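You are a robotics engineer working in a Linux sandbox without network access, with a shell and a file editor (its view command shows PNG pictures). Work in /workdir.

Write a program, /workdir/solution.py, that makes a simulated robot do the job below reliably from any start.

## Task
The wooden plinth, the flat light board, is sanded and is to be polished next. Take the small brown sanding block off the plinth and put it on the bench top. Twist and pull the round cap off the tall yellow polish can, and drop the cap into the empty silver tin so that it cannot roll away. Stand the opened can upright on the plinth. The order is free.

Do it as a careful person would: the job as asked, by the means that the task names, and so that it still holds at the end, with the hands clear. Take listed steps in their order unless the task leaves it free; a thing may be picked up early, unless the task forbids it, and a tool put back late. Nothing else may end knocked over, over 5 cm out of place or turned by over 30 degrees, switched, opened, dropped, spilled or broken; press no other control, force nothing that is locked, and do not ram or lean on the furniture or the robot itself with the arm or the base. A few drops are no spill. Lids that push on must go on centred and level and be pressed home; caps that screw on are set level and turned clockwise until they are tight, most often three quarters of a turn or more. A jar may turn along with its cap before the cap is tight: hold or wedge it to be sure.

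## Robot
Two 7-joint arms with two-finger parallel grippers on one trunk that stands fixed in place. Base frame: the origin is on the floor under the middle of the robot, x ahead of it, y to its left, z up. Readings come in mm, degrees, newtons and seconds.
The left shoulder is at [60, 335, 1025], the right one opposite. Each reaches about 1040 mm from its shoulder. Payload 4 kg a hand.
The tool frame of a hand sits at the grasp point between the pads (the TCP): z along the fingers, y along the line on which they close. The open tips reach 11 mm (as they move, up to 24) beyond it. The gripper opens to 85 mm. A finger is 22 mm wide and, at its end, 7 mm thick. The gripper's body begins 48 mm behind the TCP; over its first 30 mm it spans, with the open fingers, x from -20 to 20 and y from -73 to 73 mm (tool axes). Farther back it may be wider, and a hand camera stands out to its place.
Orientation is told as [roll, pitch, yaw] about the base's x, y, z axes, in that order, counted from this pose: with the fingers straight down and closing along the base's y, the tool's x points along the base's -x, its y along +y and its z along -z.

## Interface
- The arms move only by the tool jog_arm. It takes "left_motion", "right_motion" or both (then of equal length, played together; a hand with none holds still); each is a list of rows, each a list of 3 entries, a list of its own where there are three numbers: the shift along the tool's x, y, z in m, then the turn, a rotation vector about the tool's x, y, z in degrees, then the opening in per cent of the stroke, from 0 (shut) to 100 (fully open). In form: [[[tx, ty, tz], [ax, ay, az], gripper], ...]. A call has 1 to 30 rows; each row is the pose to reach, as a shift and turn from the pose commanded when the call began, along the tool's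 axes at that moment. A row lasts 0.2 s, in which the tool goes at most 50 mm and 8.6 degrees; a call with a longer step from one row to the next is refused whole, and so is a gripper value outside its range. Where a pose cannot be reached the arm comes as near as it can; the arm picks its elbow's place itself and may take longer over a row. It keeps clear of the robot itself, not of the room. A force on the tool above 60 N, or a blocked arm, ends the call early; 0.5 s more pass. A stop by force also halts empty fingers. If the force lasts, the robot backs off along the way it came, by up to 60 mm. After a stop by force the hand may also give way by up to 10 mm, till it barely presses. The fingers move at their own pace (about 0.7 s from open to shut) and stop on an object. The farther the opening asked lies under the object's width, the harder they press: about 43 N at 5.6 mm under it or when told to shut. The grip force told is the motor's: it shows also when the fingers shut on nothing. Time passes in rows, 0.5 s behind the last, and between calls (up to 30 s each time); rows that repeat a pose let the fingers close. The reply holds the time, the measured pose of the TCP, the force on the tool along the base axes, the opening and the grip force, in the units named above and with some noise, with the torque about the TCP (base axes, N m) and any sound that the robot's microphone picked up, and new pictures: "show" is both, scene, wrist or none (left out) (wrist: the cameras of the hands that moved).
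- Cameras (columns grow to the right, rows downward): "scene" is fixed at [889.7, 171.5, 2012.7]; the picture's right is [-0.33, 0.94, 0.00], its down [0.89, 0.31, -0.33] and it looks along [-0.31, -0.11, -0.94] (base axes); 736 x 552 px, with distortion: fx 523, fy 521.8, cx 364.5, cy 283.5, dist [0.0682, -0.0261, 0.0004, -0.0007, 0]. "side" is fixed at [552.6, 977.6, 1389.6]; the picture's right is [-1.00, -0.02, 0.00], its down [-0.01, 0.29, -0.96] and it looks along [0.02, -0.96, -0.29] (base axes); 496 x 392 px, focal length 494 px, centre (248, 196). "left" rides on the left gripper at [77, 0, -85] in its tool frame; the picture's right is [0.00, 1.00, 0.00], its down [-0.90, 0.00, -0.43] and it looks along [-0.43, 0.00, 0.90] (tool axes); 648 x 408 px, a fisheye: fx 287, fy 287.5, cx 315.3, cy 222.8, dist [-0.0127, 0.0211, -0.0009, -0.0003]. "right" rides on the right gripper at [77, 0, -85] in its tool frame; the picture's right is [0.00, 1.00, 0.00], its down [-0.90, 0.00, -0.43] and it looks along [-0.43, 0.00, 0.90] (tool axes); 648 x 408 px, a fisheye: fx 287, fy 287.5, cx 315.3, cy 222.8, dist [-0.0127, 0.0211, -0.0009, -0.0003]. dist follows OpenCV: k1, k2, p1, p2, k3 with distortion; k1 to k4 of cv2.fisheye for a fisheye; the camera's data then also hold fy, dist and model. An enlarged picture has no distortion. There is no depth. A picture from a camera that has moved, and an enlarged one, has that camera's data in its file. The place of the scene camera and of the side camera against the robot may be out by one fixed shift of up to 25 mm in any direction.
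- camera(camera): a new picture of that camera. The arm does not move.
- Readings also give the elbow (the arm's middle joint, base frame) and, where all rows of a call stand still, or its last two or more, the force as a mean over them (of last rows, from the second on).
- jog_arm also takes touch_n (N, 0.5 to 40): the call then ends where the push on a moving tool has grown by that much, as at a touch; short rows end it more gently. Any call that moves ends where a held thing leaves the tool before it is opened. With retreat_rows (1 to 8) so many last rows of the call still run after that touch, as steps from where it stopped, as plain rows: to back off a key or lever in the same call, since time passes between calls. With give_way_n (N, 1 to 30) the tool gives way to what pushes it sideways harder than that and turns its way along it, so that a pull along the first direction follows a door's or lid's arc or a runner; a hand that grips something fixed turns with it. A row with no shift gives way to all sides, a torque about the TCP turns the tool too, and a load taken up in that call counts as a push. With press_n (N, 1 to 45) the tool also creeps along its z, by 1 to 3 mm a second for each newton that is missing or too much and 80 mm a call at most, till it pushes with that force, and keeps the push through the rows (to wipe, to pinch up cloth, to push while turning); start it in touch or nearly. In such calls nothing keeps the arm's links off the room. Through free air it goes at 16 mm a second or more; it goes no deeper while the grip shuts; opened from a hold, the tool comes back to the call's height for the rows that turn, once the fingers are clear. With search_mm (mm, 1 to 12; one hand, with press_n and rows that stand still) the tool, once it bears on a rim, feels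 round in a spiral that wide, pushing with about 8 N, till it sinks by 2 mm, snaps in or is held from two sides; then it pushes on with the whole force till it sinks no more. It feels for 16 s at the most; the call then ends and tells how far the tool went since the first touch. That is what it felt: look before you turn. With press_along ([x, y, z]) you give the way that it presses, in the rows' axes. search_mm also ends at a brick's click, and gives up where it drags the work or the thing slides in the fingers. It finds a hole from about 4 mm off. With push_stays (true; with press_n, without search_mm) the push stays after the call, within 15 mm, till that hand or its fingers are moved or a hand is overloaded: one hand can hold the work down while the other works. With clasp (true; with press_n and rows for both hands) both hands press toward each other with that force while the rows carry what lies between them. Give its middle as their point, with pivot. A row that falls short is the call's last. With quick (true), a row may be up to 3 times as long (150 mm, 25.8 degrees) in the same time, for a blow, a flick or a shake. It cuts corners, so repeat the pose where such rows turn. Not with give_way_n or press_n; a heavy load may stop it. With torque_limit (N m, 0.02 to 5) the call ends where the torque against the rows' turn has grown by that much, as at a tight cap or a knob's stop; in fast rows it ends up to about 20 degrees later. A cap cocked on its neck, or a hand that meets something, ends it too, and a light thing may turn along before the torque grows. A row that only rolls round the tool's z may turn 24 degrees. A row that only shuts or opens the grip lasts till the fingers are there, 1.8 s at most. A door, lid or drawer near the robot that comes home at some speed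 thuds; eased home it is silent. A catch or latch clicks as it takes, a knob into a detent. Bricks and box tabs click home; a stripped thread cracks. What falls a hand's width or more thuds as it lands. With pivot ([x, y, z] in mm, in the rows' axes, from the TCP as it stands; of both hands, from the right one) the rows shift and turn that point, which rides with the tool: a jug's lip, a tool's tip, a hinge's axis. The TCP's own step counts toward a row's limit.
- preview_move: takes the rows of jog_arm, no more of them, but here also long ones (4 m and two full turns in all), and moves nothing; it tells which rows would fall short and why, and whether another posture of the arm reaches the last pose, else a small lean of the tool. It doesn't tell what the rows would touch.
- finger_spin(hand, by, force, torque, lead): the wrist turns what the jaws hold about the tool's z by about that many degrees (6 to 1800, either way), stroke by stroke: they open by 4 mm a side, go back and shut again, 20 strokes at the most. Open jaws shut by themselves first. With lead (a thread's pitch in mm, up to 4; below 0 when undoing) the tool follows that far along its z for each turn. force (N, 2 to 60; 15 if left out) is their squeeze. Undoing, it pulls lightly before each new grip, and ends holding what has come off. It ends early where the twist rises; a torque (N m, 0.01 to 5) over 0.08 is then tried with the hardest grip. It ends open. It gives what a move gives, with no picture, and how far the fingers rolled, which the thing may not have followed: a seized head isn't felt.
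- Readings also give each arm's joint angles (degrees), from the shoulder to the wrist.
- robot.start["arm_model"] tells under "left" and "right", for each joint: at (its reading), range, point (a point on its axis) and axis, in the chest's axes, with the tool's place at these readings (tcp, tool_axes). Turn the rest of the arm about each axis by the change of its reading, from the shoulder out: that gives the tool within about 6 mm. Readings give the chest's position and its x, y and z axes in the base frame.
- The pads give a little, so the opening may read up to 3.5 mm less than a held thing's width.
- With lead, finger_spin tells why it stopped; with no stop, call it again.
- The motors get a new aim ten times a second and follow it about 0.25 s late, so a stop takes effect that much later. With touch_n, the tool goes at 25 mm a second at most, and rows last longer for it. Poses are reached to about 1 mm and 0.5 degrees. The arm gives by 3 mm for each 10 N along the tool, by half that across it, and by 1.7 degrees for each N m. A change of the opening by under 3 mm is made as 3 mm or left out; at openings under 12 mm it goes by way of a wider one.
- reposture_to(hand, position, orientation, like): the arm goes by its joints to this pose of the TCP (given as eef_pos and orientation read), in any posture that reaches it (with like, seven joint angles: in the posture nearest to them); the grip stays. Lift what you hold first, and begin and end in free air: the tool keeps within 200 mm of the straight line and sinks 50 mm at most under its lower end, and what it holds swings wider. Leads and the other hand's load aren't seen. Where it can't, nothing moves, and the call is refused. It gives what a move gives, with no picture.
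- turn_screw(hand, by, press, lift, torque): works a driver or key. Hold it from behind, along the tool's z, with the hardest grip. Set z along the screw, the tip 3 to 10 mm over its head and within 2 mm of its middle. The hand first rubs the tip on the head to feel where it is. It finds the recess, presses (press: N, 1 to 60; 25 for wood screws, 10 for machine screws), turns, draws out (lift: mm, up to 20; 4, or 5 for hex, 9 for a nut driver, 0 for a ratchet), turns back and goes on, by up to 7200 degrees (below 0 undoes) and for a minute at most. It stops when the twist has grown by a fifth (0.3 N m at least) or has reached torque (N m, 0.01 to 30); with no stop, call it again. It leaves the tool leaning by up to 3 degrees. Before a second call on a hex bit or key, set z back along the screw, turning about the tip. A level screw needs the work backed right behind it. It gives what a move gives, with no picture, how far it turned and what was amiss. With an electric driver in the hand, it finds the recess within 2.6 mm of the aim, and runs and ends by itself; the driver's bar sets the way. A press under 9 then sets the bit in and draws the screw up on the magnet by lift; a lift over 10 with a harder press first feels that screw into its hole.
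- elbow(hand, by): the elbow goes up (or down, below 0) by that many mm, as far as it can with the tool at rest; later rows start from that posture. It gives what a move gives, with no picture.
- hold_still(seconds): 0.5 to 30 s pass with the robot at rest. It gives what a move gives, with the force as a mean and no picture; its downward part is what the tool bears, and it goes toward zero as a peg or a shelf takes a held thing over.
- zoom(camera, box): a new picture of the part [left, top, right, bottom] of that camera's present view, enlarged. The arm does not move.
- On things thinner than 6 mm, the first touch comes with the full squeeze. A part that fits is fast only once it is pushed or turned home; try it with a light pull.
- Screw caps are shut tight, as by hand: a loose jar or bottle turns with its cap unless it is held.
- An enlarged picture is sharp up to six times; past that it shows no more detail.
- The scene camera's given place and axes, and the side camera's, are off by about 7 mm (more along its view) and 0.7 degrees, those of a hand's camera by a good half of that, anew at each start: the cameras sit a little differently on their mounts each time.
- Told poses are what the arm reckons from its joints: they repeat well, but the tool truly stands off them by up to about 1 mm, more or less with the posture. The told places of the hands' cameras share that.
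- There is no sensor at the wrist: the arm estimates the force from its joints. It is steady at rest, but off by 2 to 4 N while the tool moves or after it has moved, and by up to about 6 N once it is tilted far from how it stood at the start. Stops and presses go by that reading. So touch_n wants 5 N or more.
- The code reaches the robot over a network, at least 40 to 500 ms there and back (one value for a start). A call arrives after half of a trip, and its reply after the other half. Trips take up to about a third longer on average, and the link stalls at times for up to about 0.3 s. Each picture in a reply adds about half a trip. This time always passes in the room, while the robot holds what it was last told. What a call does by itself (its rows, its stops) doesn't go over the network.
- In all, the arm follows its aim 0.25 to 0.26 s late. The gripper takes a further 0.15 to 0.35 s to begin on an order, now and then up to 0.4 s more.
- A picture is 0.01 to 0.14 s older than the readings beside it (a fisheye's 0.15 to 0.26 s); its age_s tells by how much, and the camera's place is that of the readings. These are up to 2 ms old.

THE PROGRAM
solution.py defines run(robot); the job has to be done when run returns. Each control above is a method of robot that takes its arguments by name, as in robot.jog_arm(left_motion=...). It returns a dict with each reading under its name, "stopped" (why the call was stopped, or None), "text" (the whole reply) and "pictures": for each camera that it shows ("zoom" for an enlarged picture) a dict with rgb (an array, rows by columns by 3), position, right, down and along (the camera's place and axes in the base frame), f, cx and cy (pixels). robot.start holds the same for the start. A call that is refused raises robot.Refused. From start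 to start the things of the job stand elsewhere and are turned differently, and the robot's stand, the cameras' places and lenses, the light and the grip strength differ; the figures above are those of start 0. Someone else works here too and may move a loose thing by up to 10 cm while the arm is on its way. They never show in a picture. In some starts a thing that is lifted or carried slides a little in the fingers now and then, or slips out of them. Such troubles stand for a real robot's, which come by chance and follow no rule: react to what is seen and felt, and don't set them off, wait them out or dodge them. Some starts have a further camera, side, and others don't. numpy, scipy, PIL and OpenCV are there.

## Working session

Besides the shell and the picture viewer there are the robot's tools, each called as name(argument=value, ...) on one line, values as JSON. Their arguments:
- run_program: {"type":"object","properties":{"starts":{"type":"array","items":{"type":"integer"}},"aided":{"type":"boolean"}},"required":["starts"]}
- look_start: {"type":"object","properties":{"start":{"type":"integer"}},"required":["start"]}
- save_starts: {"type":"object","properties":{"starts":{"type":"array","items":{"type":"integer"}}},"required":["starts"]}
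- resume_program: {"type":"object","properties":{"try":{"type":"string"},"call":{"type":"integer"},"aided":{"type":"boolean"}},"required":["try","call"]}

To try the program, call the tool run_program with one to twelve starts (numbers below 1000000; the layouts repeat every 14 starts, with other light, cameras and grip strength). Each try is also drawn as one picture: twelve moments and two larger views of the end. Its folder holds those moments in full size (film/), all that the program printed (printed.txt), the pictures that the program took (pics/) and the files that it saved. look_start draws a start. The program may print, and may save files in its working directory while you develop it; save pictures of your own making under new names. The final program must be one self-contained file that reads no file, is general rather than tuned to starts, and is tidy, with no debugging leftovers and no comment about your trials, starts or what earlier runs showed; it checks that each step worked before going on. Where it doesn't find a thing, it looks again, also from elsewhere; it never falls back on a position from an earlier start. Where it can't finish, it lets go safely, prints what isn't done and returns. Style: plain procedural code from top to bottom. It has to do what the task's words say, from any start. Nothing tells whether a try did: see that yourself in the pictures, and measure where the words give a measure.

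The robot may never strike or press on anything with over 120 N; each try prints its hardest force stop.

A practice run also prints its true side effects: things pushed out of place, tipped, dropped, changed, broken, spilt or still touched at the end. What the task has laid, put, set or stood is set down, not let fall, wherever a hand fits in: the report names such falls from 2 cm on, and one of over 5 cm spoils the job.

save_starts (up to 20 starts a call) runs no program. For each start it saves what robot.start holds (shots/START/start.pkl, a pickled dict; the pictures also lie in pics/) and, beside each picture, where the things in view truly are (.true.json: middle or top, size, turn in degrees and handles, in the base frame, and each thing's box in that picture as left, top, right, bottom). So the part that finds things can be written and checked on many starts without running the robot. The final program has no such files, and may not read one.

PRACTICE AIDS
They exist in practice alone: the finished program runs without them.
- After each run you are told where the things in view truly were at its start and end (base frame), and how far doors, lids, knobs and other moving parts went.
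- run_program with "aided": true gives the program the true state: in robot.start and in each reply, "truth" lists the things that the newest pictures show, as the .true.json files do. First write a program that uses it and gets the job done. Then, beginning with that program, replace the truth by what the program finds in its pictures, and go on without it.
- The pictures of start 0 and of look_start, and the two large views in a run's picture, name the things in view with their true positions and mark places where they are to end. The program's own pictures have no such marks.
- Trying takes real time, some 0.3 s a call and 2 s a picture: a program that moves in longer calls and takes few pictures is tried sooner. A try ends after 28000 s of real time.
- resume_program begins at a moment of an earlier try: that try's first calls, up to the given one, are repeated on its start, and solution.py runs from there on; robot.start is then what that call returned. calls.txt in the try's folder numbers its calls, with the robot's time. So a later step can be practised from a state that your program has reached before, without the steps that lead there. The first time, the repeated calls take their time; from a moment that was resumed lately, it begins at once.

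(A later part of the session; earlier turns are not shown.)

```bash
cd /workdir && cat src/f_steps.py dev/wrap.py dev/lib.py dev/summ.py dev/build.sh dev/ed.py
```

```text
# ---------------------------------------------------------------- handling things

def holds(job, hand, name):
    return WIDTHS[name][0] < width(job, hand) < WIDTHS[name][1]


def check_grip(job, hand, name):
    if not holds(job, hand, name):
        raise Trouble(f"the {name} is not in the {hand} hand")


def approach(job, hand, name, plan):
    """Go to a thing stop by stop with a look at each; back out and plan anew when something has moved."""
    for _ in range(5):
        way, planned, drift = plan(job, hand, name), dict(job.places), np.zeros(5)
        for number, stop in enumerate(way[:-1]):
            move(job, hand, stop + drift, step=20.0 if number else 30.0)
            job.way_out[hand] = list(way[:min(number, 2)])
            if job.held[hand]:
                check_grip(job, hand, job.held[hand])
            if not see(job, [watch(job, hand)], name, planned[name]):
                break
            before, drift = drift, np.insert(job.places[name] - planned[name], [2, 3], 0)
            if length(drift - before) > 11 or any_moved(job, planned):
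                break
        else:
            move(job, hand, way[-1] + drift, step=12.0)
            return
        back_out(job, hand)
    raise Trouble(f"the {name} is not where the {hand} hand goes for it")


def grasp(job, hand, name, plan):
    approach(job, hand, name, plan)
    set_fingers(job, hand, SHUT)
    check_grip(job, hand, name)


def take(job, hand, name, plan):
    grasp(job, hand, name, plan)
    job.held[hand], job.seat[hand] = name, job.pose[hand][2] - support(job, job.places[name])


def carry(job, hand, *stops):
    for stop in stops:
        move(job, hand, stop, step=18.0, turn=4.0)
        check_grip(job, hand, job.held[hand])


def set_down(job, hand):
    """Lower the held thing till it stands. A touch that comes early has to repeat itself."""
    expected = support(job, job.pose[hand]) + job.seat[hand]
    for _ in range(4):
        before = job.pose[hand][2]
        lower(job, hand, expected - 45)
        if job.pose[hand][2] < expected + 5 or job.pose[hand][2] > before - 6:
            return


def let_go(job, hand):
    """Set down what the hand holds, open the fingers and bring the hand to its resting place."""
    name = job.held[hand]
    if name and holds(job, hand, name):
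        if name == "cap":
            carry(job, hand, raised(job.pose[hand], max(DROP_HEIGHT + 120 - job.pose[hand][2], 0)))
            carry(job, hand, *plan_bench(job, hand))
        set_down(job, hand)
    if name:
        job.places[name] = job.pose[hand][[0, 1, 3]] * [1, 1, name == "block"]
    if job.opening[hand] == SHUT:
        set_fingers(job, hand, OPEN)
        job.way_out[hand] = list(way_in(job.pose[hand][None])[0, :2])
    job.held[hand] = None
    withdraw(job, hand)


def twist_and_pull(job):
    """Work the cap off with the right hand while the left one keeps the can on the bench."""
    grips = dict(job.pose)
    move(job, "right", grips["right"] + [0, 0, 0, TWIST, 0], turn=3.0)
    changes = {"left": np.array([0, 0, -2, 0, 0]), "right": np.array([0, 0, 4, 0.7, 0])}
    for _ in range(15):
        stopped = jog(job, {hand: steps_to(job.pose[hand], job.pose[hand] + changes[hand], abs(changes[hand][2]) / 3.5, 1)
                            for hand in HANDS})
        rise = {hand: measured(job, hand)[0][2] - grips[hand][2] for hand in HANDS}
        off = "pop" in job.readings["text"] or rise["right"] - rise["left"] > 30
        if off or stopped:
            break
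    grips["right"] = np.r_[grips["right"][:2], grips["right"][2] + 60 * off, job.pose["right"][3:]]
    jog(job, {hand: np.linspace(job.pose[hand], grips[hand], 7)[1:] for hand in HANDS})
    if not off:
        raise Trouble("the cap does not come off")
    move(job, "right", grips["right"])
    check_grip(job, "right", "cap")
    job.capped, job.held["right"], job.seat["right"], job.way_out["right"] = False, "cap", CAP_SEAT, []


def drop_cap(job, hand):
    """Bring the held cap into the tin's mouth, drop it, and look in after it."""
    for _ in range(3):
        approach(job, hand, "tin", plan_tin)
        above = job.pose[hand]
        if not lower(job, hand, DROP_HEIGHT):
            break
        carry(job, hand, above)
        back_out(job, hand)
    else:
        raise Trouble("the cap does not go into the tin's mouth")
    set_fingers(job, hand, OPEN)
    job.places.pop("cap", None)
    job.held[hand] = None
    move(job, hand, above)
    job.cap_in_tin = cap_seen_in_tin(job, look(job, hand))
    if not job.cap_in_tin:
        raise Trouble("the cap is not to be seen in the tin")


def pick_up(job, name):
    """Take the block or the loose cap with the nearer hand that has room; returns that hand."""
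    for hand in HANDS[::1 if job.places[name][1] > -160 else -1]:
        try:
            plan_pick(job, hand, name)
        except Trouble:
            continue
        withdraw(job, other(hand))
        take(job, hand, name, plan_pick)
        return hand
    raise Trouble(f"there is no room to take the {name}")


# ---------------------------------------------------------------- the steps of the job

def clear_plinth(job):
    find(job, "block", "plinth")
    hand = pick_up(job, "block")
    carry(job, hand, raised(job.pose[hand], 15))
    carry(job, hand, *plan_bench(job, hand))
    set_down(job, hand)
    check_grip(job, hand, "block")
    let_go(job, hand)
    find(job, "block")
    place = job.places["block"]
    if outside(job.places["plinth"], PLINTH, place) < BLOCK[1] / 2:
        raise Trouble("the block is not clear of the plinth")
    job.block_on_bench = True


def open_can(job):
    """Twist and pull the cap off and drop it in the tin; where the can stands badly for that, only shift it."""
    take(job, "left", "can", plan_can)
    within_reach = job.shifted or not job.pulls and lever(job.places["can"]) < 650
    if job.seat["left"] > LOW_SEAT + 10 or not within_reach:
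        job.shifted = True
        carry(job, "left", raised(job.pose["left"], 15))
        carry(job, "left", *plan_work_spot(job, 590 - 50 * job.pulls))
        return
    job.shifted, job.pulls = False, job.pulls + 1
    grasp(job, "right", "can", plan_twist)
    twist_and_pull(job)
    drop_cap(job, "right")


def fetch_cap(job):
    """See to a cap that is off the can but has not been seen in the tin."""
    job.cap_in_tin = cap_seen_in_tin(job, look_over(job, job.places["tin"]))
    if not job.cap_in_tin:
        find(job, "cap", "can", "tin")
        hand = pick_up(job, "cap")
        job.way_out[hand] = []
        carry(job, hand, raised(job.pose[hand], DROP_HEIGHT + 120 - job.pose[hand][2]))
        drop_cap(job, hand)


def stand_can(job):
    """Carry the can low over the bench onto the plinth, watching how it sits in the fingers."""
    take(job, "left", "can", plan_can)
    seat, planned, stops = job.seat["left"], None, []
    at_first, _ = can_in_hand(look(job, "left"), job.pose["left"][:3], job.pose["left"][3])
    for _ in range(60):
        height = BENCH + PLINTH[2] + 20 + job.seat["left"]
        if job.pose["left"][2] < height - 5:
            carry(job, "left", raised(job.pose["left"], height - job.pose["left"][2]))
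        elif planned is None or any_moved(job, planned):
            planned, corners = dict(job.places), [job.pose["left"], *plan_plinth(job)]
            stops = [stop for start, end in zip(corners, corners[1:]) for stop in steps_to(start, end, 30.0, 10.0)]
            continue
        elif stops:
            carry(job, "left", raised(stops[0], job.pose["left"][2] - stops.pop(0)[2]))
        else:
            return
        sits, quality = can_in_hand(watch(job, "left"), job.pose["left"][:3], job.pose["left"][3])
        slide, lean = sits - at_first if quality > 0.42 else (40, 0)
        job.seat["left"] = seat + max(slide, 0)
        if (slide > 20 or abs(lean) > 6) and outside(job.places["plinth"], PLINTH, job.pose["left"]) > CAN_RADIUS + 8:
            raise Trouble("the can has slid in the fingers")
    raise Trouble("the can does not get to the plinth")


def can_on_plinth(job):
    return "can" in job.places and outside(job.places["plinth"], PLINTH, job.places["can"]) < -CAN_RADIUS - 3


def steps_due(job):
    due = {clear_plinth: not job.block_on_bench, open_can: job.capped,
           fetch_cap: not job.capped and not job.cap_in_tin,
           stand_can: job.block_on_bench and not job.capped and not can_on_plinth(job)}
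    return [step for step in due if due[step]]


def run(robot):
    job = SimpleNamespace(
        robot=robot, readings=robot.start, told={}, pose={}, opening=dict.fromkeys(HANDS, OPEN),
        held=dict.fromkeys(HANDS), seat={}, way_out={hand: [] for hand in HANDS},
        tint={}, mount_errors={hand: [] for hand in HANDS}, places={}, bench=None, clutter=None,
        block_on_bench=False, capped=True, cap_in_tin=False, shifted=False, pulls=0)
    failures = Counter()
    for hand in HANDS:
        go_home(job, hand)

    # Each round empties the hands, takes in the bench and does one step, so that a failed step is simply tried anew.
    for number in count():
        step = survey
        try:
            for hand in ("right", "left"):
                let_go(job, hand)
            for hand in HANDS:
                go_home(job, hand)
            survey(job)
            step = min(steps_due(job), key=failures.__getitem__, default=None)
            if step is None or failures[step] >= MOST_FAILURES or number >= MOST_ROUNDS:
                break
            step(job)
        except (Trouble, robot.Refused) as trouble:
            print(f"{step.__name__}: {trouble}")
            failures[step] += 1
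            if failures[survey] >= MOST_FAILURES:
                break

    goals = {"the block is on the bench top": job.block_on_bench, "the cap is off the can": not job.capped,
             "the cap is in the tin": job.cap_in_tin, "the can stands on the plinth": can_on_plinth(job)}
    for goal, met in goals.items():
        print("Done:" if met else "NOT done:", goal)


# ======== development wrapper (not part of the final program)
import pickle, functools, time as _time
np.set_printoptions(precision=1, suppress=True, linewidth=200)
_LOG = open('log.txt', 'w'); _S = dict(n=0, depth=0)
def _log(*a): _LOG.write('  ' * _S['depth'] + ' '.join(str(x) for x in a) + '\n'); _LOG.flush()
def _trace(name, show=lambda job, a, r: ''):
    f = globals()[name]
    @functools.wraps(f)
    def g(job, *a, **k):
        _log('>', name, [x for x in a if isinstance(x, str)], 't', job.readings.get('clock'))
        _S['depth'] += 1
        try:
            r = f(job, *a, **k)
            s = show(job, a, r)
            if s: _log('=', s)
            return r
        except Exception as e:
            _log('!!', name, repr(e)); raise
        finally: _S['depth'] -= 1
    globals()[name] = g
for _n in ('clear_plinth', 'open_can', 'fetch_cap', 'stand_can', 'approach', 'set_down', 'twist_and_pull', 'drop_cap', 'find', 'let_go'): _trace(_n)
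_trace('survey', lambda job, a, r: f"{job.places} bench {job.bench.ravel()} capped {job.capped}")
for _n in ('plan_pick', 'plan_can', 'plan_twist', 'plan_tin'): _trace(_n, lambda job, a, r: str(r[-1]))
for _n in ('plan_bench', 'plan_work_spot', 'plan_plinth'): _trace(_n, lambda job, a, r: str(r).replace('\n', ''))
for _n in ('cap_seen_in_tin', 'looks_capped'): _trace(_n, lambda job, a, r: str(r))
_jog = jog
def jog(job, paths, **o):
    r = _jog(job, paths, **o); R = job.readings
    for h in paths:
        heard = [l for l in R['text'].split('\n') if 'heard' in l or 'reach' in l]
        _log('jog', h[0], paths[h][-1], 'n', len(paths[h]), 'err', np.array(R[h + '_eef_pos']) - paths[h][-1][:3], 'F', R[h + '_force'], 'w', R[h + '_gripper_width'], 'q', np.round(R[h + '_joint angles']).astype(int), 't', R['clock'], r or '', *heard)
    return r
_look = look
def look(job, hand):
    v = _look(job, hand); _S['n'] += 1; v['n'] = _S['n']; v['hand'] = hand; v['shown'] = _S.get('shown', ())
    keep = {k: v[k] for k in ('position', 'right', 'down', 'along', 'f', 'fy', 'cx', 'cy', 'dist', 'model')}
    pickle.dump(dict(cam=keep, jpg=cv2.imencode('.jpg', v['rgb'], [1, 97])[1], hand=hand, readings={k: x for k, x in job.readings.items() if k != 'pictures'}, pose=dict(job.pose), held=dict(job.held), seat=dict(job.seat), tint=dict(job.tint), places=dict(job.places), capped=job.capped, W=dict(_W), shown=v['shown']), open(f"v{_S['n']:03d}.pkl", 'wb'))
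    return v
_locate = locate
def locate(job, view, name, near=None):
    r = _locate(job, view, name, near)
    t = _true(name, near) if name in _W else None
    _log('.', f"v{view['n']}{view['hand'][0]}", name, r[0], 'q %.2f' % r[1], '' if t is None else f'err {r[0] - t}')
    if _S.get('cheat') and t is not None:
        return t, 0.8 * (name in view['shown']) * (name != 'can' or job.capped == (abs(_W['cap']['centre'][2] - _W['can']['centre'][2] - 93) < 8))
    return r
_W = {}
_NAMES = {'furniture polish can': 'can', 'quench tin': 'tin', 'wooden plinth': 'plinth', 'small sanding block': 'block', 'lid': 'cap', 'water jug': 'jug'}
def _true(name, near):
    h = 0 if near is None else near[2]
    return np.r_[_W[name]['centre'][:2], ((_W[name]['yaw'] - h + 90) % 180 - 90 + h) * (name in ('block', 'plinth'))]
class _Proxy:
    def __init__(s, robot): s.r = robot
    def __getattr__(s, k): return getattr(s.r, k)
    def camera(s, **k):
        r = s.r.camera(**k); t = {_NAMES[x['name']]: x for x in r.get('truth', []) if x['name'] in _NAMES}
        _W.update(t); _S['shown'] = tuple(t); return r
_run = run
def run(robot): _run(_Proxy(robot))
_cih = can_in_hand
def can_in_hand(view, *a):
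    r = _cih(view, *a); _log('.', f"v{view['n']}", 'in hand', r[0], 'q %.2f' % r[1], (round(a[0][2] - _W['can']['foot_top_z'][0]), _W['can']['tilt']) if _W else '')
    return (np.array([a[0][2] - _W['can']['foot_top_z'][0], _W['can']['tilt']]), 0.8) if _S.get('cheat') else r
import pickle,sys,glob,time,re,os
for f in sorted(glob.glob('/workdir/src/*.py')): exec(open(f).read())
np.set_printoptions(precision=1, suppress=True, linewidth=200)
def load(run,n):
    d=pickle.load(open(f'/workdir/runs/{run}/v{n:03d}.pkl','rb'))
    cam=dict(d['cam'],rgb=cv2.imdecode(d['jpg'],1)); hand=d['hand']
    job=SimpleNamespace(readings=d['readings'],pose=d['pose'],held=d['held'],seat=d['seat'],tint=d['tint'],places=d['places'],capped=d['capped'],mount_errors={h:[np.zeros(3)]*5 for h in HANDS},cap_in_tin=False,robot=SimpleNamespace(camera=lambda camera:dict(pictures={hand:cam})))
    job.opening={h:OPEN for h in HANDS}
    v=look(job,hand); v['hand']=hand
    return job,v
def tile(ims,cols,out='/workdir/view/a.png',scale=1):
    ims=list(ims)
    while len(ims)%cols: ims.append(ims[0]*0)
    im=np.vstack([np.hstack(ims[i:i+cols]) for i in range(0,len(ims),cols)])
    cv2.imwrite(out,cv2.resize(im,None,fx=scale,fy=scale,interpolation=cv2.INTER_AREA if scale<1 else cv2.INTER_CUBIC)[...,::-1])
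def dots(im,v,pts,col=(255,0,0)):
    for p in project(v,pts.reshape(-1,3)): cv2.circle(im,(int(round(p[0])),int(round(p[1]))),1,col,-1)
if __name__=='__main__':
    ims=[]
    for a in sys.argv[2:]:
        if ':' in a: run,a=a.split(':')
        job,v=load(run,int(a)); im=v['rgb'].copy(); im[v['clear']<0.5]=im[v['clear']<0.5]//2+np.uint8([0,0,60])
        cv2.putText(im,f'{run} v{a}',(5,15),0,0.5,(255,255,255)); ims.append(im)
    tile(ims,int(sys.argv[1]))
"""Summary of runs from their logs."""
import sys,glob,re
for run in sorted(glob.glob(f'/workdir/runs/{sys.argv[1]}_*'),key=lambda r:int(r.split('start')[-1])):
    L=open(run+'/log.txt').read()
    steps=re.findall(r'^> (clear_plinth|open_can|fetch_cap|stand_can)',L,re.M)
    plans=re.findall(r"^ +> approach \['(\w)\w+', '(\w+)'\].*?\n((?:   .*\n)*)",L,re.M)
    rep=[f"{h}{n}x{c}" for h,n,b in plans if (c:=len(re.findall(r'> plan_',b)))>1]
    f=[float(x) for x in re.findall(r'jog r .* F \[\S+ \S+ (\S+)\]',L)]
    print(run.split('/')[-1],''.join(s[0] for s in steps),'replans',rep,'finds',L.count('> find'),'pull %.0f'%-min(f or [0]),'reach',L.count('out of reach'),'|',' ; '.join(m[:60] for m in re.findall(r"^ {0,2}!! \w+ (.*)",L,re.M)))
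#!/bin/bash
cd /workdir
if [ "$1" = final ]; then cat src/*.py > solution.py; else cat src/*.py dev/wrap.py $1 > solution.py; fi
python3 -m py_compile solution.py && wc -l solution.py; rm -rf __pycache__
def sub(path, old, new):
    s=open(path).read(); assert s.count(old)==1,(path,old,s.count(old)); open(path,'w').write(s.replace(old,new))
def between(path, a, b, new):
    s=open(path).read(); i=s.index(a); j=s.index(b,i) if b else len(s); open(path,'w').write(s[:i]+new+s[j:])
```

```bash
cd /workdir && awk '/^> stand_can/{c++} c==1' runs/010_start29/log.txt | cut -c1-200 | grep -v -E "(plinth|block) \[" | head -70
```

```text
> stand_can [] t 213.6
  > approach ['left', 'can'] t 213.6
    > plan_can ['left', 'can'] t 213.6
      = [ 613.4 -108.3  950.   -43.7   15. ]
    jog l [ 505.    -4.7 1200.   -43.7   15. ] n 13 err [ 0.8  1.2 -0.8] F [-0.3, 0.4, 2.2] w 85.2 q [120 -17  77 124 -16 -17  32] t 220.2 
    . v56l can [ 615.5 -106.8    0. ] q 0.82 err [ 0.5 -2.8  0. ]
    . v57r can [626.5 -99.8   0. ] q 0.70 err [11.5  4.2  0. ]
    . v56l tin [ 668.5 -225.7    0. ] q 0.27 err [-0.5 -2.7  0. ]
    . v57r tin [ 680.5 -219.8    0. ] q 0.32 err [11.5  3.2  0. ]
    . v56l can [ 615.5 -106.8    0. ] q 0.82 err [ 0.5 -2.8  0. ]
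    > plan_can ['left', 'can'] t 220.2
      = [ 615.5 -106.8  950.   -38.5   15. ]
    jog l [ 498.1  -13.4 1200.   -38.5   15. ] n 2 err [ 0.8  1.1 -0.5] F [-0.6, -0.2, 1.8] w 85.2 q [114  -9  70 125 -24 -19  30] t 221.9 
    . v58l can [ 616.1 -106.2    0. ] q 0.83 err [ 1.1 -2.2  0. ]
    . v59r can [626.6 -99.8   0. ] q 0.70 err [11.6  4.2  0. ]
    . v58l tin [ 670.  -226.2    0. ] q 0.31 err [ 1.  -3.2  0. ]
    . v59r tin [ 680.5 -220.8    0. ] q 0.31 err [11.5  2.2  0. ]
    . v58l can [ 616.1 -106.2    0. ] q 0.83 err [ 1.1 -2.2  0. ]
    jog l [518.2 -28.4 950.  -38.5  15. ] n 14 err [ 1.4  1.9 -0.7] F [1.3, -1.0, 1.9] w 85.2 q [175 -59 124 139  -7 -78  47] t 226.1 
    . v60l can [ 615.2 -105.2    0. ] q 1.03 err [ 0.2 -1.2  0. ]
    . v61r can [626.6 -99.2   0. ] q 0.69 err [11.6  4.8  0. ]
    . v60l tin [ 671.4 -227.2    0. ] q 0.29 err [ 2.4 -4.2  0. ]
    . v61r tin [ 680.1 -220.2    0. ] q 0.30 err [11.1  2.8  0. ]
    . v60l can [ 615.6 -105.3    0. ] q 1.03 err [ 0.6 -1.3  0. ]
    jog l [ 498.1  -13.4 1200.   -38.5   15. ] n 14 err [ 0.6  0.9 -0.9] F [-0.7, -0.2, -0.5] w 85.2 q [122 -14  74 125 -36 -22  44] t 230.2 
    > plan_can ['left', 'can'] t 230.2
      = [ 615.6 -105.3  950.   -43.4   15. ]
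    jog l [ 506.6   -2.3 1200.   -43.4   15. ] n 2 err [ 0.2  1.4 -0.5] F [0.3, -1.2, 0.9] w 85.2 q [122 -21  76 124 -30 -18  47] t 231.2 
    . v62l can [ 614.6 -107.2    0. ] q 0.84 err [-0.4 -3.2  0. ]
    . v63r can [ 626.6 -100.3    0. ] q 0.68 err [11.6  3.7  0. ]
    . v62l tin [ 665.  -358.7    0. ] q 0.32 err [  -4.  -135.7    0. ]
    . v63r tin [ 680.5 -221.3    0. ] q 0.31 err [11.5  1.7  0. ]
    . v62l can [ 614.6 -107.2    0. ] q 0.84 err [-0.4 -3.2  0. ]
    > plan_can ['left', 'can'] t 231.2
      = [ 614.6 -107.2  950.   -43.6   15. ]
    jog l [ 506.    -3.9 1200.   -43.6   15. ] n 2 err [ 0.1  1.3 -0.7] F [1.8, -0.1, 1.8] w 85.2 q [123 -20  76 124 -30 -18  47] t 233.0 
    . v64l can [ 615.7 -107.2    0. ] q 0.82 err [ 0.7 -3.2  0. ]
    . v65r can [626.7 -99.2   0. ] q 0.69 err [11.7  4.8  0. ]
    . v64l tin [ 668.5 -227.2    0. ] q 0.31 err [-0.5 -4.2  0. ]
    . v65r tin [ 680.4 -219.8    0. ] q 0.29 err [11.4  3.2  0. ]
    . v64l can [ 615.7 -107.2    0. ] q 0.82 err [ 0.7 -3.2  0. ]
    jog l [525.1 -21.  950.  -43.6  15. ] n 14 err [ 0.4  1.4 -0.6] F [1.2, -0.1, 1.2] w 85.2 q [166 -63 119 138  -1 -68  54] t 237.1 
    . v66l can [ 615.8 -105.7    0. ] q 1.03 err [ 0.8 -1.7  0. ]
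    . v67r can [626.7 -99.6   0. ] q 0.69 err [11.7  4.4  0. ]
    . v66l tin [ 667.  -229.1    0. ] q 0.29 err [-2.  -6.1  0. ]
    . v67r tin [ 680.5 -219.4    0. ] q 0.31 err [11.5  3.6  0. ]
    . v66l can [ 615.7 -105.8    0. ] q 1.03 err [ 0.7 -1.8  0. ]
    jog l [ 506.    -3.9 1200.   -43.6   15. ] n 14 err [ 0.4  1.  -0.6] F [0.0, -0.4, 1.4] w 85.2 q [123 -20  76 124 -28 -18  46] t 241.3 
    > plan_can ['left', 'can'] t 241.3
      = [ 615.7 -105.8  950.   -43.4   15. ]
    jog l [ 506.7   -2.7 1200.   -43.4   15. ] n 2 err [ 0.8  0.9 -0.8] F [-1.0, -0.9, 1.1] w 85.2 q [123 -21  76 124 -28 -18  46] t 242.2 
    . v68l can [ 615.8 -106.8    0. ] q 0.82 err [ 0.8 -2.8  0. ]
    . v69r can [626.7 -99.8   0. ] q 0.69 err [11.7  4.2  0. ]
    . v68l tin [ 668.5 -226.7    0. ] q 0.29 err [-0.5 -3.7  0. ]
    . v69r tin [ 680.5 -219.4    0. ] q 0.29 err [11.5  3.6  0. ]
    . v68l can [ 615.8 -106.8    0. ] q 0.82 err [ 0.8 -2.8  0. ]
    !! approach Trouble('the can is not where the left hand goes for it')
  !! stand_can Trouble('the can is not where the left hand goes for it')
> let_go ['right'] t 242.2
> let_go ['left'] t 242.2
  jog l [ 410.  300. 1320.  -15.   45.] n 13 err [ 0.   0.9 -0.6] F [-0.9, -0.5, 0.8] w 85.2 q [  5 -22   7  89 -10  69  17] t 247.4 
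> survey [] t 249.1
  . v70l can [ 611.3 -109.     0. ] q 0.71 err [-3.7 -5.   0. ]
  . v71r can [ 627. -100.    0.] q 0.69 err [12.  4.  0.]
  = {'plinth': array([823.4, 228.4,   0. ]), 'can': array([ 611.3, -109. ,    0. ]), 'tin': array([ 674.5, -226.2,    0. ]), 'block': array([730.4,  71.3,   0.8])} bench [ 530. -960. 1170.  535.] capp
```

```bash
cd /workdir && awk '/^> stand_can/{c++} c==1' runs/010_start29/log.txt | cut -c1-200 | grep -E "(plinth|block) \[|plan_can" | head -40; awk '/^> stand_can/{c++} c==1' runs/010_start39/log.txt | cut -c1-200 | grep -E "(plinth|block) \[|plan_can" | head -30; python3 dev/lib.py 2 010_start29:56 57 60 58
```

```text
    > plan_can ['left', 'can'] t 213.6
    . v56l plinth [821.2 226.4  -0.7] q 0.57 err [ 1.2 -4.6 -0.7]
    . v57r plinth [842.2 240.9   0.7] q 0.89 err [22.2  9.9  0.7]
    . v56l block [730.4  65.3  -8.2] q 0.15 err [  5.4 -10.7  -9.2]
    . v57r block [743.9  90.8 -13.4] q 0.19 err [ 18.9  14.8 -14.4]
    > plan_can ['left', 'can'] t 220.2
    . v58l plinth [823.2 226.8   0. ] q 0.73 err [ 3.2 -4.2  0. ]
    . v59r plinth [842.7 240.    0. ] q 0.90 err [22.7  9.   0. ]
    . v58l block [728.4  72.4   0.8] q 0.14 err [ 3.4 -3.6 -0.2]
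    . v59r block [816.4  89.8   6.8] q 0.17 err [91.4 13.8  5.8]
    . v60l plinth [823.1 228.4   0. ] q 0.83 err [ 3.1 -2.6  0. ]
    . v61r plinth [842.2 240.    0. ] q 0.90 err [22.2  9.   0. ]
    . v60l block [637.   57.8  20.4] q 0.34 err [-88.  -18.2  19.4]
    . v61r block [764.4 103.3 -40.4] q 0.16 err [ 39.4  27.3 -41.4]
    > plan_can ['left', 'can'] t 230.2
    . v62l plinth [818.2 223.3   0.8] q 0.60 err [-1.8 -7.7  0.8]
    . v63r plinth [841.7 240.9   0. ] q 0.90 err [21.7  9.9  0. ]
    . v62l block [730.5  62.2 -12.8] q 0.17 err [  5.5 -13.8 -13.8]
    . v63r block [744.9  91.3 -11.2] q 0.15 err [ 19.9  15.3 -12.2]
    > plan_can ['left', 'can'] t 231.2
    . v64l plinth [822.6 227.4  -0.7] q 0.60 err [ 2.6 -3.6 -0.7]
    . v65r plinth [842.8 240.4   0. ] q 0.89 err [22.8  9.4  0. ]
    . v64l block [732.4  60.3 -15.7] q 0.16 err [  7.4 -15.7 -16.7]
    . v65r block [801.9 106.4  48.1] q 0.18 err [76.9 30.4 47.1]
    . v66l plinth [823.7 228.4  -0.7] q 0.79 err [ 3.7 -2.6 -0.7]
    . v67r plinth [841.8 240.9   0.7] q 0.89 err [21.8  9.9  0.7]
    . v66l block [693.9  70.4   3.8] q 0.42 err [-31.1  -5.6   2.8]
    . v67r block [816.4  88.8   5.3] q 0.19 err [91.4 12.8  4.3]
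    > plan_can ['left', 'can'] t 241.3
    . v68l plinth [821.2 226.4  -0.7] q 0.56 err [ 1.2 -4.6 -0.7]
    . v69r plinth [841.8 240.4   0.7] q 0.89 err [21.8  9.4  0.7]
    . v68l block [729.9  68.4  -2.9] q 0.19 err [ 4.9 -7.6 -3.9]
    . v69r block [747.9 122.8  -0.6] q 0.20 err [22.9 46.8 -1.6]
  . v70l plinth [823.4 228.4   0. ] q 0.96 err [ 3.4 -2.6  0. ]
  . v71r plinth [842.3 240.4   0. ] q 0.91 err [22.3  9.4  0. ]
    > plan_can ['left', 'can'] t 241.4
    . v58l plinth [818.9 221.8   3. ] q 0.62 err [ -1.1 -10.2   3. ]
    . v59r plinth [826.4 237.9   0. ] q 0.87 err [6.4 5.9 0. ]
    . v58l block [758.1  56.5   3.7] q 0.37 err [ 4.1 -2.5  3.7]
    . v59r block [755.6   7.    2.3] q 0.19 err [  1.6 -52.    2.3]
    > plan_can ['left', 'can'] t 247.3
    . v60l plinth [819.5 218.8   4.6] q 0.56 err [ -0.5 -13.2   4.6]
    . v61r plinth [826.4 237.9   0. ] q 0.86 err [6.4 5.9 0. ]
    . v60l block [760.6  32.5 -25.6] q 0.28 err [  6.6 -26.5 -25.6]
    . v61r block [755.6   7.    2.3] q 0.21 err [  1.6 -52.    2.3]
    . v62l plinth [822.4 229.9   0. ] q 0.83 err [ 2.4 -2.1  0. ]
    . v63r plinth [826.4 237.9   0. ] q 0.86 err [6.4 5.9 0. ]
    . v62l block [759.1  57.5   1.4] q 0.33 err [ 5.1 -1.5  1.4]
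    . v63r block [755.6   7.    2.3] q 0.22 err [  1.6 -52.    2.3]
    . v64l plinth [821.8 229.9   0. ] q 0.78 err [ 1.8 -2.1  0. ]
    . v65r plinth [826.4 237.9   0. ] q 0.87 err [6.4 5.9 0. ]
    . v64l block [759.   58.9   0. ] q 0.40 err [ 5.  -0.1 -0. ]
    . v65r block [762.6  85.    9. ] q 0.19 err [ 8.6 26.   9. ]
    . v66l plinth [808.8 229.9   0. ] q 0.64 err [-11.2  -2.1   0. ]
    . v67r plinth [826.3 238.4   0. ] q 0.87 err [6.3 6.4 0. ]
    . v66l block [673.6  62.   -9. ] q 0.48 err [-80.4   3.   -9. ]
    . v67r block [649.6 140.5   9. ] q 0.22 err [-104.4   81.5    9. ]
    . v68l plinth [815.2 121.9  21.7] q 0.22 err [  -4.8 -110.1   21.7]
    . v69r plinth [826.3 237.9   0. ] q 0.87 err [6.3 5.9 0. ]
    . v68l block [726.1  57.    0. ] q 0.49 err [-27.9  -2.   -0. ]
    . v69r block [653.1 132.5  19.6] q 0.21 err [-100.9   73.5   19.6]
    > plan_can ['left', 'can'] t 267.5
    . v70l plinth [821.2 226.5   0.7] q 0.87 err [ 1.2 -5.5  0.7]
    . v71r plinth [826.3 237.9   0. ] q 0.87 err [6.3 5.9 0. ]
    . v70l block [754.6  54.    1.4] q 0.19 err [ 0.6 -5.   1.4]
```

View /workdir/view/a.png

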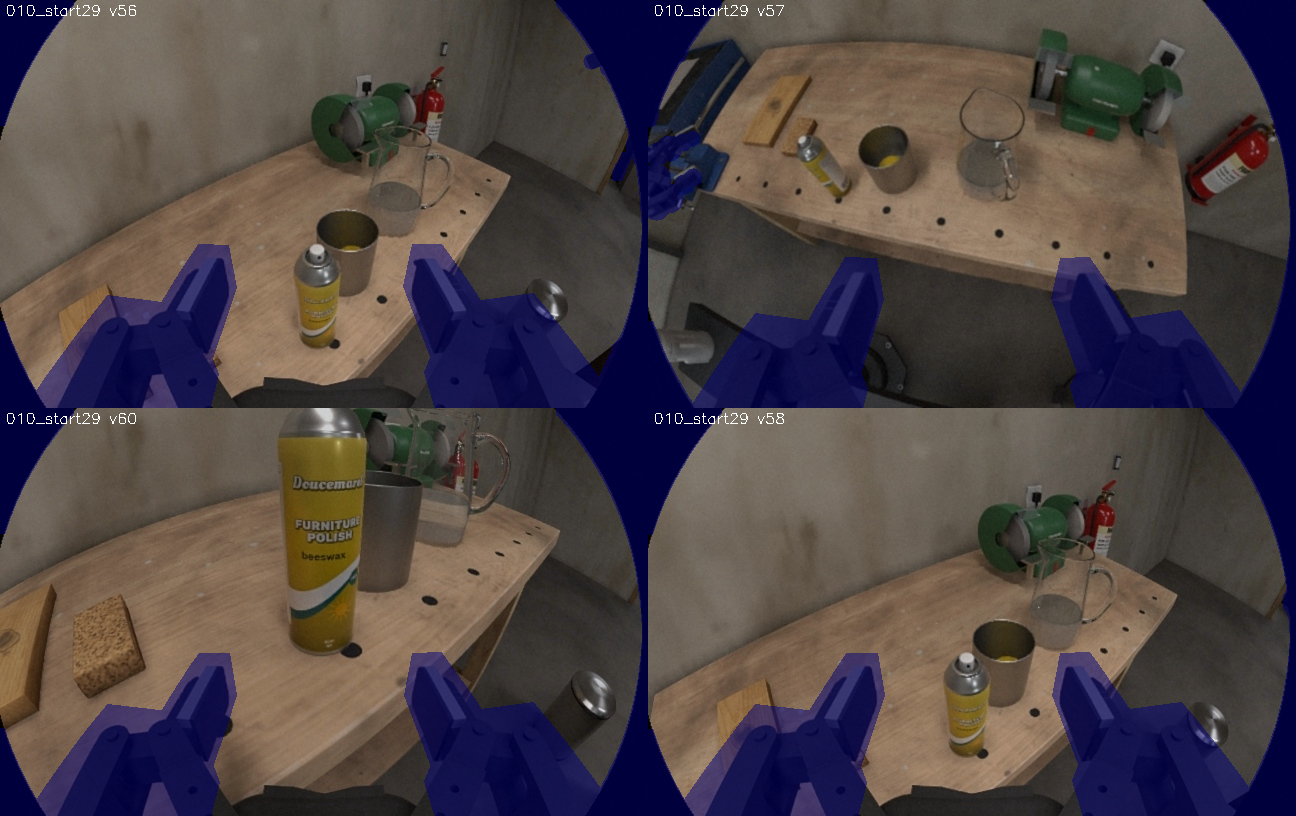

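```bash
cd /workdir && grep -E "^ *(jog|>|=|!!)" runs/010_start32/log.txt | cut -c1-330 | awk '/^> open_can/{c++} c>=1 && c<=3' | head -70; cat runs/010_start32/printed.txt
```

```text
> open_can [] t 65.6
  > approach ['left', 'can'] t 65.6
    > plan_can ['left', 'can'] t 65.6
      = [745.6  56.  950.  -17.1  15. ]
    jog l [ 602.2  100.2 1200.   -17.1   15. ] n 12 err [-0.1 -0.   0.3] F [-0.1, 0.4, 2.1] w 84.8 q [ -91  -11 -107  117   14  -16  -24] t 72.7 
    jog l [627.2  92.4 950.  -17.1  15. ] n 14 err [0.9 0.8 0.2] F [1.2, 0.9, 2.2] w 84.8 q [-121  -52 -129  130    6  -64  -40] t 77.1 
    jog l [647.9  84.  950.  -17.1  15. ] n 3 err [0.8 0.1 0.8] F [1.0, 0.1, 0.8] w 84.8 q [-121  -53 -129  126    6  -61  -41] t 79.2 
    jog l [676.2  75.7 950.  -17.1  15. ] n 3 err [0.8 0.2 1.2] F [0.6, 0.5, 1.3] w 84.8 q [-123  -54 -130  120    7  -57  -42] t 81.4 
    jog l [700.6  68.3 950.  -17.1  15. ] n 3 err [0.6 0.2 0.6] F [0.0, -0.3, 0.3] w 84.8 q [-125  -55 -131  116    7  -54  -42] t 83.4 
    jog l [743.6  54.6 950.  -17.1  15. ] n 5 err [0.6 0.3 1. ] F [0.1, 1.3, 1.6] w 84.8 q [-127  -57 -131  107    9  -48  -44] t 85.8 
  jog l [743.6  54.6 950.  -17.1  15. ] n 3 err [0.3 0.1 1. ] F [1.2, 0.6, 2.3] w 55.9 q [-127  -57 -131  107    8  -48  -44] t 87.6 
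  jog l [743.6  54.6 965.  -17.1  15. ] n 2 err [ 0.2 -0.2  1.3] F [1.7, -0.1, -3.1] w 55.9 q [-127  -55 -131  107   10  -47  -44] t 88.5 
  > plan_work_spot [] t 88.5
    = [[666.8 -12.7 965.  -35.1  15. ] [590.  -80.  965.  -53.1  15. ]]
  jog l [666.8 -12.7 965.  -35.1  15. ] n 7 err [-0.4  0.5  0.2] F [1.5, 1.5, -3.1] w 55.9 q [-127  -51 -134  115   23  -64  -42] t 90.7 
  jog l [590.  -80.  965.  -53.1  15. ] n 7 err [0.1 0.9 0.6] F [1.6, -0.6, -1.8] w 55.9 q [-128  -50 -136  117   37  -75  -40] t 92.6 
> let_go ['right'] t 92.6
> let_go ['left'] t 92.6
  > set_down ['left'] t 92.6
    jog l [590.  -80.  905.  -53.1  15. ] n 20 err [ 0.6  0.7 46. ] F [2.3, -0.2, 1.3] w 55.9 q [-128  -52 -136  117   36  -77  -39] t 94.8 stopped in row 8 (left hand): the force on the tool changed by as much as was asked; the commanded pose now lies on the row's line, as far along as the tool got
  jog l [590.6 -79.3 951.  -53.4  14.8] n 3 err [-0.9 -0.5  0.4] F [1.6, 0.3, 1.3] w 85.2 q [-128  -52 -137  117   36  -77  -39] t 96.0 
  jog l [516.   21.  951.  -53.4  14.8] n 8 err [-1.1 -0.7  0.2] F [2.2, -1.1, 0.5] w 85.2 q [-136  -50 -131  136   45  -97  -28] t 98.1 
  jog l [ 501.1   41.1 1200.   -53.4   14.8] n 14 err [-0.7 -1.1  0.7] F [1.5, -0.1, 0.0] w 85.2 q [-110   -2 -115  120   79  -48  -61] t 101.5 
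  jog l [ 410.  300. 1320.  -15.   45.] n 11 err [-1.2 -0.7  0.3] F [1.3, 0.6, 1.3] w 85.2 q [-168   21 -166   88  172  -70 -162] t 104.9 
> let_go ['right'] t 104.9
> let_go ['left'] t 104.9
> let_go ['right'] t 104.9
> let_go ['left'] t 104.9
> survey [] t 124.9
  = {'plinth': array([777., 215.,   0.]), 'can': array([589.4, -66.3,   0. ]), 'tin': array([ 615.8, -248.4,    0. ]), 'block': array([563.4, 227.7,  26.3])} bench [ 485. -950. 1105.  545.] capped True
> open_can [] t 124.9
  > approach ['left', 'can'] t 124.9
    > plan_can ['left', 'can'] t 124.9
      = [589.4 -66.3 950.  -57.2  15. ]
    jog l [ 508.1   59.7 1200.   -57.2   15. ] n 11 err [-0.2  0.3  1.1] F [2.2, -0.3, 0.3] w 85.2 q [113 -38  75 121 -69   3 108] t 130.6 
    > plan_can ['left', 'can'] t 130.6
      = [591.4 -80.8 950.  -53.   15. ]
    jog l [ 501.3   39.  1200.   -53.    15. ] n 2 err [ 0.  -0.5  1.7] F [2.2, 0.0, 0.6] w 85.2 q [121 -44  68 123 -66 -16 104] t 132.6 
    jog l [516.4  19.  950.  -53.   15. ] n 14 err [-0.1 -1.4  1.3] F [1.9, -0.1, 0.0] w 85.2 q [145 -89  93 139 -15 -51  99] t 137.1 
    jog l [529.7   1.1 950.  -53.   15. ] n 3 err [ 0.1 -1.1  1.2] F [1.0, -0.3, -0.3] w 85.2 q [147 -89  93 136 -15 -50  98] t 139.2 
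    jog l [547. -23. 950. -53.  15.] n 3 err [2.8 3.  1.3] F [0.5, 0.0, 0.4] w 85.2 q [151 -88  93 131 -16 -49  98] t 141.4 
    jog l [562.5 -43.4 950.  -53.   15. ] n 3 err [ 6.7 27.  -0.8] F [2.2, -1.0, 0.1] w 85.2 q [151 -85  97 129 -12 -48  92] t 144.4 stopped in row 3 (left hand): the arm was blocked (upper arm on something outside); the commanded pose is now the measured one
    !! approach Trouble('the left hand stopped in row 3 (left hand): the arm was blocked (upper arm on something outside); the commanded pose is now the measured one')
  !! open_can Trouble('the left hand stopped in row 3 (left hand): the arm was blocked (upper arm on something outside); the commanded pose is now the measured one')
> let_go ['right'] t 144.4
> let_go ['left'] t 144.4
  jog l [516.3  19.  950.  -53.   15. ] n 5 err [ 0.5 -0.1 -0.3] F [2.8, -0.3, 0.7] w 85.2 q [145 -85  97 139 -11 -49  92] t 146.1 
  jog l [ 501.3   39.  1200.   -53.    15. ] n 14 err [ 0.5 -0.1  0. ] F [1.4, 0.1, 0.5] w 85.2 q [118 -38  71 123 -56 -10  91] t 149.4 
  jog l [ 410.  300. 1320.  -15.   45.] n 12 err [0.5 0.6 0.2] F [1.9, -0.6, -0.2] w 85.2 q [ 10 -22  10  88  -8  69  15] t 152.9 
> survey [] t 154.5
  = {'plinth': array([777., 215.,   0.]), 'can': array([589.4, -65.6,   0. ]), 'tin': array([ 617.3, -250.6,    0. ]), 'block': array([563.4, 227.7,  26.3])} bench [ 480. -950. 1105.  545.] capped True
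> open_can [] t 154.5
  > approach ['left', 'can'] t 154.5
    > plan_can ['left', 'can'] t 154.5
      = [589.4 -65.6 950.  -57.1  15. ]
    jog l [ 508.    60.4 1200.   -57.1   15. ] n 11 err [ 0.1  0.5 -0.5] F [1.2, -1.0, 0.2] w 85.2 q [113 -37  76 121 -69   5 107] t 160.5 
    > plan_can ['left', 'can'] t 160.5
      = [591.  -81.1 950.  -53.1  15. ]
    jog l [ 500.9   38.8 1200.   -53.1   15. ] n 2 err [1.  0.3 0. ] F [2.5, 1.5, -0.1] w 85.2 q [121 -43  69 123 -67 -15 104] t 162.5 
    jog l [516.   19.8 950.  -53.1  15. ] n 14 err [ 0.4 -0.   0.4] F [2.1, -0.6, 0.9] w 85.2 q [144 -89  93 139 -16 -51 100] t 166.7 
    jog l [529.3   1.  950.  -53.1  15. ] n 3 err [ 1.  -0.3  0.5] F [2.1, -1.0, 0.9] w 85.2 q [147 -89  93 135 -16 -50  99] t 168.7 
    jog l [547.5 -23.7 950.  -53.1  15. ] n 3 err [3.5 2.9 0.3] F [1.1, -0.1, -0.2] w 85.2 q [151 -88  93 131 -16 -49  99] t 170.7 
    jog l [562.  -43.2 950.  -53.1  15. ] n 3 err [11.3 25.7 -1.5] F [1.5, -0.2, -0.9] w 85.2 q [151 -88  94 128 -16 -49  98] t 172.6 stopped in row 3 (left hand): the arm was blocked (upper arm on something outside); the commanded pose is now the measured one
    !! approach Trouble('the left hand stopped in row 3 (left hand): the arm was blocked (upper arm on something outside); the commanded pose is now the measured one')
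  !! open_can Trouble('the left hand stopped in row 3 (left hand): the arm was blocked (upper arm on something outside); the commanded pose is now the measured one')
> let_go ['right'] t 172.6
> let_go ['left'] t 172.6
  jog l [515.9  18.9 950.  -53.1  15. ] n 5 err [-1.4 -1.9  0.1] F [2.8, -0.7, -0.3] w 85.2 q [145 -88  94 139 -15 -51  98] t 174.1 
  jog l [ 500.9   38.8 1200.   -53.1   15. ] n 14 err [-1.9 -2.   0. ] F [2.6, -0.8, 0.5] w 85.2 q [121 -43  69 123 -66 -15 103] t 177.5 
  jog l [ 410.  300. 1320.  -15.   45.] n 12 err [ 0.2 -0.6 -0.3] F [1.4, 0.2, 0.7] w 85.2 q [  7 -22   8  89 -10  69  17] t 181.3 
survey: it found no way there; nothing moved
survey: it found no way there; nothing moved
open_can: the left hand stopped in row 3 (left hand): the arm was blocked (upper arm on something outside); the commanded pose is now the measured one
open_can: the left hand stopped in row 3 (left hand): the arm was blocked (upper arm on something outside); the commanded pose is now the measured one
open_can: the left hand stopped in row 3 (left hand): the arm was blocked (upper arm on something outside); the commanded pose is now the measured one
open_can: the left hand stopped in row 3 (left hand): the arm was blocked (upper arm on something outside); the commanded pose is now the measured one
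open_can: the left hand stopped in row 3 (left hand): the arm was blocked (upper arm on something outside); the commanded pose is now the measured one
Done: the block is on the bench top
NOT done: the cap is off the can
NOT done: the cap is in the tin
NOT done: the can stands on the plinth
```

```bash
cd /workdir && ls runs/010_start32 | grep -v pkl; ls runs/010_start32/film; grep -E "^ *(jog|>|=|!!)" runs/010_start40/log.txt | cut -c1-260 | head -70
```

```text
calls.txt
film
film.png
log.txt
pics
printed.txt
solution.py
00_0s.png
01_22s.png
02_34s.png
03_54s.png
04_73s.png
05_93s.png
06_105s.png
07_139s.png
08_171s.png
09_203s.png
10_230s.png
11_269s.png
> let_go ['right'] t 14.1
> let_go ['left'] t 14.1
> survey [] t 16.0
  = {'plinth': array([877.6, 209.7,  -0.7]), 'can': array([668.3, -21.3,   0. ]), 'tin': array([ 935.2, -275.4,    0. ])} bench [  575. -1035.  1200.   540.] capped True
> clear_plinth [] t 16.0
  > find ['block', 'plinth'] t 16.0
    jog l [ 757.9  218.8 1200.    -4.4   40. ] n 14 err [0.8 0.7 0.7] F [2.5, 1.6, -2.4] w 85.2 q [ 14  22   4  71   6  37 -10] t 23.6 
  > plan_pick ['left', 'block'] t 23.6
    = [872.5 213.7 928.    0.   50. ]
  > approach ['left', 'block'] t 23.6
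    > plan_pick ['left', 'block'] t 23.6
      = [872.5 213.7 928.    0.   50. ]
    jog l [ 776.1  213.7 1200.     0.    50. ] n 3 err [0.4 0.3 1.6] F [1.4, 0.4, -2.6] w 85.2 q [ 15  31   6  49   5  60 -12] t 25.6 
    jog l [ 792.7  212.8 1023.8    0.    50. ] n 10 err [1.2 1.5 0.9] F [1.7, -0.1, -2.7] w 85.2 q [ 16  36   7  73   7  31 -17] t 29.8 
    jog l [ 806.2  211.7 1004.6   -0.7   50. ] n 3 err [1.4 2.1 1. ] F [2.2, 0.0, -2.1] w 85.2 q [ 15  39   6  72   7  30 -16] t 32.6 
    jog l [ 792.2  213.7 1023.8    0.    50. ] n 3 err [1.3 2.3 1.1] F [3.2, 0.4, -2.8] w 85.2 q [ 16  36   7  73   7  31 -16] t 35.7 
    jog l [ 776.1  213.7 1200.     0.    50. ] n 10 err [0.4 0.9 1.3] F [1.4, 0.4, -2.7] w 85.2 q [ 15  31   6  49   5  60 -12] t 38.5 
    > plan_pick ['left', 'block'] t 38.5
      !! plan_pick Trouble('there is no room to take the block')
    !! approach Trouble('there is no room to take the block')
  !! clear_plinth Trouble('there is no room to take the block')
> let_go ['right'] t 38.5
> let_go ['left'] t 38.5
  jog l [ 410.  300. 1320.  -15.   45.] n 15 err [-0.7  0.3  0.5] F [1.9, 1.9, -1.7] w 85.2 q [ 12 -22  10  89  -7  68  14] t 42.3 
> survey [] t 44.2
  = {'plinth': array([875.2, 211.3,   0. ]), 'can': array([666.1, -17.7,   0. ]), 'tin': array([ 930.8, -280.7,    0. ]), 'block': array([818.5, 230.2,   0. ])} bench [  575. -1035.  1200.   540.] capped True
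> open_can [] t 44.2
  > approach ['left', 'can'] t 44.2
    > plan_can ['left', 'can'] t 44.2
      = [666.1 -17.7 950.  -40.2  15. ]
    jog l [ 551.5   79.1 1200.   -40.2   15. ] n 11 err [0.6 0.1 0.2] F [0.5, 1.4, -4.0] w 85.2 q [115 -30  76 123 -34 -15  62] t 51.7 
    jog l [573.7  59.5 950.  -40.2  15. ] n 14 err [ 0.5 -0.5  0.5] F [0.8, 2.5, -3.4] w 85.2 q [148 -72 109 137  -1 -58  68] t 56.9 
    jog l [591.8  41.7 950.  -40.2  15. ] n 3 err [ 0.9 -0.9  1.2] F [1.2, 1.9, -4.3] w 85.2 q [150 -71 109 133  -2 -57  68] t 59.6 
    jog l [613.6  24.5 950.  -40.2  15. ] n 3 err [ 1.1 -0.7  1. ] F [2.0, 3.5, -5.1] w 85.2 q [153 -71 110 128  -3 -54  68] t 62.3 
    jog l [632.7   7.8 950.  -40.2  15. ] n 3 err [ 0.4 -0.7  0.9] F [0.8, 2.5, -4.2] w 85.2 q [155 -72 110 124  -4 -52  68] t 65.2 
    jog l [667.1 -20.7 950.  -40.2  15. ] n 5 err [ 0.6 -1.   1.4] F [1.5, 2.6, -4.3] w 85.2 q [159 -72 111 116  -5 -47  68] t 68.5 
  jog l [667.1 -20.7 950.  -40.2  15. ] n 3 err [ 1.  -0.6  1.1] F [1.9, 3.0, -4.5] w 56.4 q [159 -72 111 115  -5 -47  68] t 70.9 
  jog l [667.1 -20.7 965.  -40.2  15. ] n 2 err [ 0.9 -0.3  0.4] F [0.9, 1.7, -7.9] w 56.4 q [159 -70 110 115  -7 -46  68] t 72.0 
  > plan_work_spot [] t 72.0
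    = [[ 658.5 -120.4  965.   -41.7   15. ] [ 650.  -220.   965.   -43.2   15. ]]
  jog l [ 658.5 -120.4  965.   -41.7   15. ] n 7 err [ 1.4 -0.3  1.1] F [1.5, 3.7, -6.7] w 56.4 q [173 -70 111 107 -12 -49  70] t 74.3 
  jog l [ 650.  -220.   965.   -43.2   15. ] n 7 err [ 6.5 59.9  0.8] F [1.3, 1.2, -7.4] w 56.4 q [175 -86  94 103 -18 -56  95] t 76.0  left hand out of reach, approached as far as the arm can: row 3 (row 3: joint 1 at its end (1 is at the shoulder); short by 
  jog l [ 650.  -220.   965.   -43.2   15. ] n 5 err [ 6.3 59.7  1.2] F [1.2, 1.2, -7.4] w 56.4 q [175 -86  94 103 -18 -56  95] t 77.0  left hand out of reach, approached as far as the arm can: row 1 (row 1: joint 1 at its end (1 is at the shoulder); short by 
  !! open_can Trouble('the left hand does not get to [ 650. -220.  965.]')
> let_go ['right'] t 77.0
> let_go ['left'] t 77.0
  > set_down ['left'] t 77.0
    jog l [ 656.3 -160.3  905.   -42.1   14.8] n 21 err [ 0.9  0.  46. ] F [0.9, 3.3, -3.1] w 56.4 q [175 -88  94 103 -16 -56  95] t 79.3 stopped in row 8 (left hand): the force on the tool changed by as much as was asked; the commanded pose now lies on the ro
  jog l [ 657.2 -160.3  951.   -42.1   14.7] n 3 err [0. 0. 0.] F [1.1, 3.1, -2.5] w 85.2 q [175 -88  94 103 -16 -56  95] t 81.3 
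  jog l [564.4 -76.5 951.  -42.1  14.7] n 8 err [-0.3  0.9  0.8] F [1.8, 1.2, -3.8] w 85.2 q [167 -88  94 127 -14 -72  91] t 83.7 
  jog l [ 545.9  -59.7 1200.   -42.1   14.7] n 14 err [0.  0.2 1.7] F [1.5, 2.5, -5.8] w 85.2 q [159 -58  67 115 -57 -62 103] t 87.2 
  jog l [ 410.  300. 1320.  -15.   45.] n 15 err [2.5 0.2 1.8] F [1.5, 0.9, -2.6] w 85.2 q [ 109  -42   24   88 -120 -102  136] t 91.0 
> survey [] t 101.7
  = {'plinth': array([875.2, 210.6,   0. ]), 'can': array([ 655.6, -154.7,    0. ]), 'tin': array([ 923.3, -276.3,    0. ]), 'block': array([818.5, 230.2,   0. ])} bench [  575. -1035.  1200.   540.] capped True
> clear_plinth [] t 101.7
  > find ['block', 'plinth'] t 101.7
    jog l [ 698.8  238.4 1200.    -3.9   40. ] n 12 err [ 0.5 -0.7  0.6] F [2.7, 1.8, -2.5] w 85.2 q [ 12  13   2  83   8  34 -11] t 108.3 
  > plan_pick ['left', 'block'] t 108.3
    !! plan_pick Trouble('there is no room to take the block')
  > plan_pick ['right', 'block'] t 108.3
    !! plan_pick Trouble('there is no room to take the block')
  !! clear_plinth Trouble('there is no room to take the block')
> let_go ['right'] t 108.3
> let_go ['left'] t 108.3
  jog l [ 410.  300. 1320.  -15.   45.] n 12 err [-0.3  0.1  0.5] F [0.7, 0.6, -2.6] w 85.2 q [  7 -22   8  89 -10  69  17] t 112.2 
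> survey [] t 114.1
  = {'plinth': array([876. , 210.6,   0. ]), 'can': array([ 655.6, -154.7,    0. ]), 'tin': array([ 924.7, -276.3,    0. ]), 'block': array([797.6, 240.2,  -1.4])} bench [  570. -1035.  1200.   540.] capped True
> open_can [] t 114.1
  > approach ['left', 'can'] t 114.1
    > plan_can ['left', 'can'] t 114.1
```

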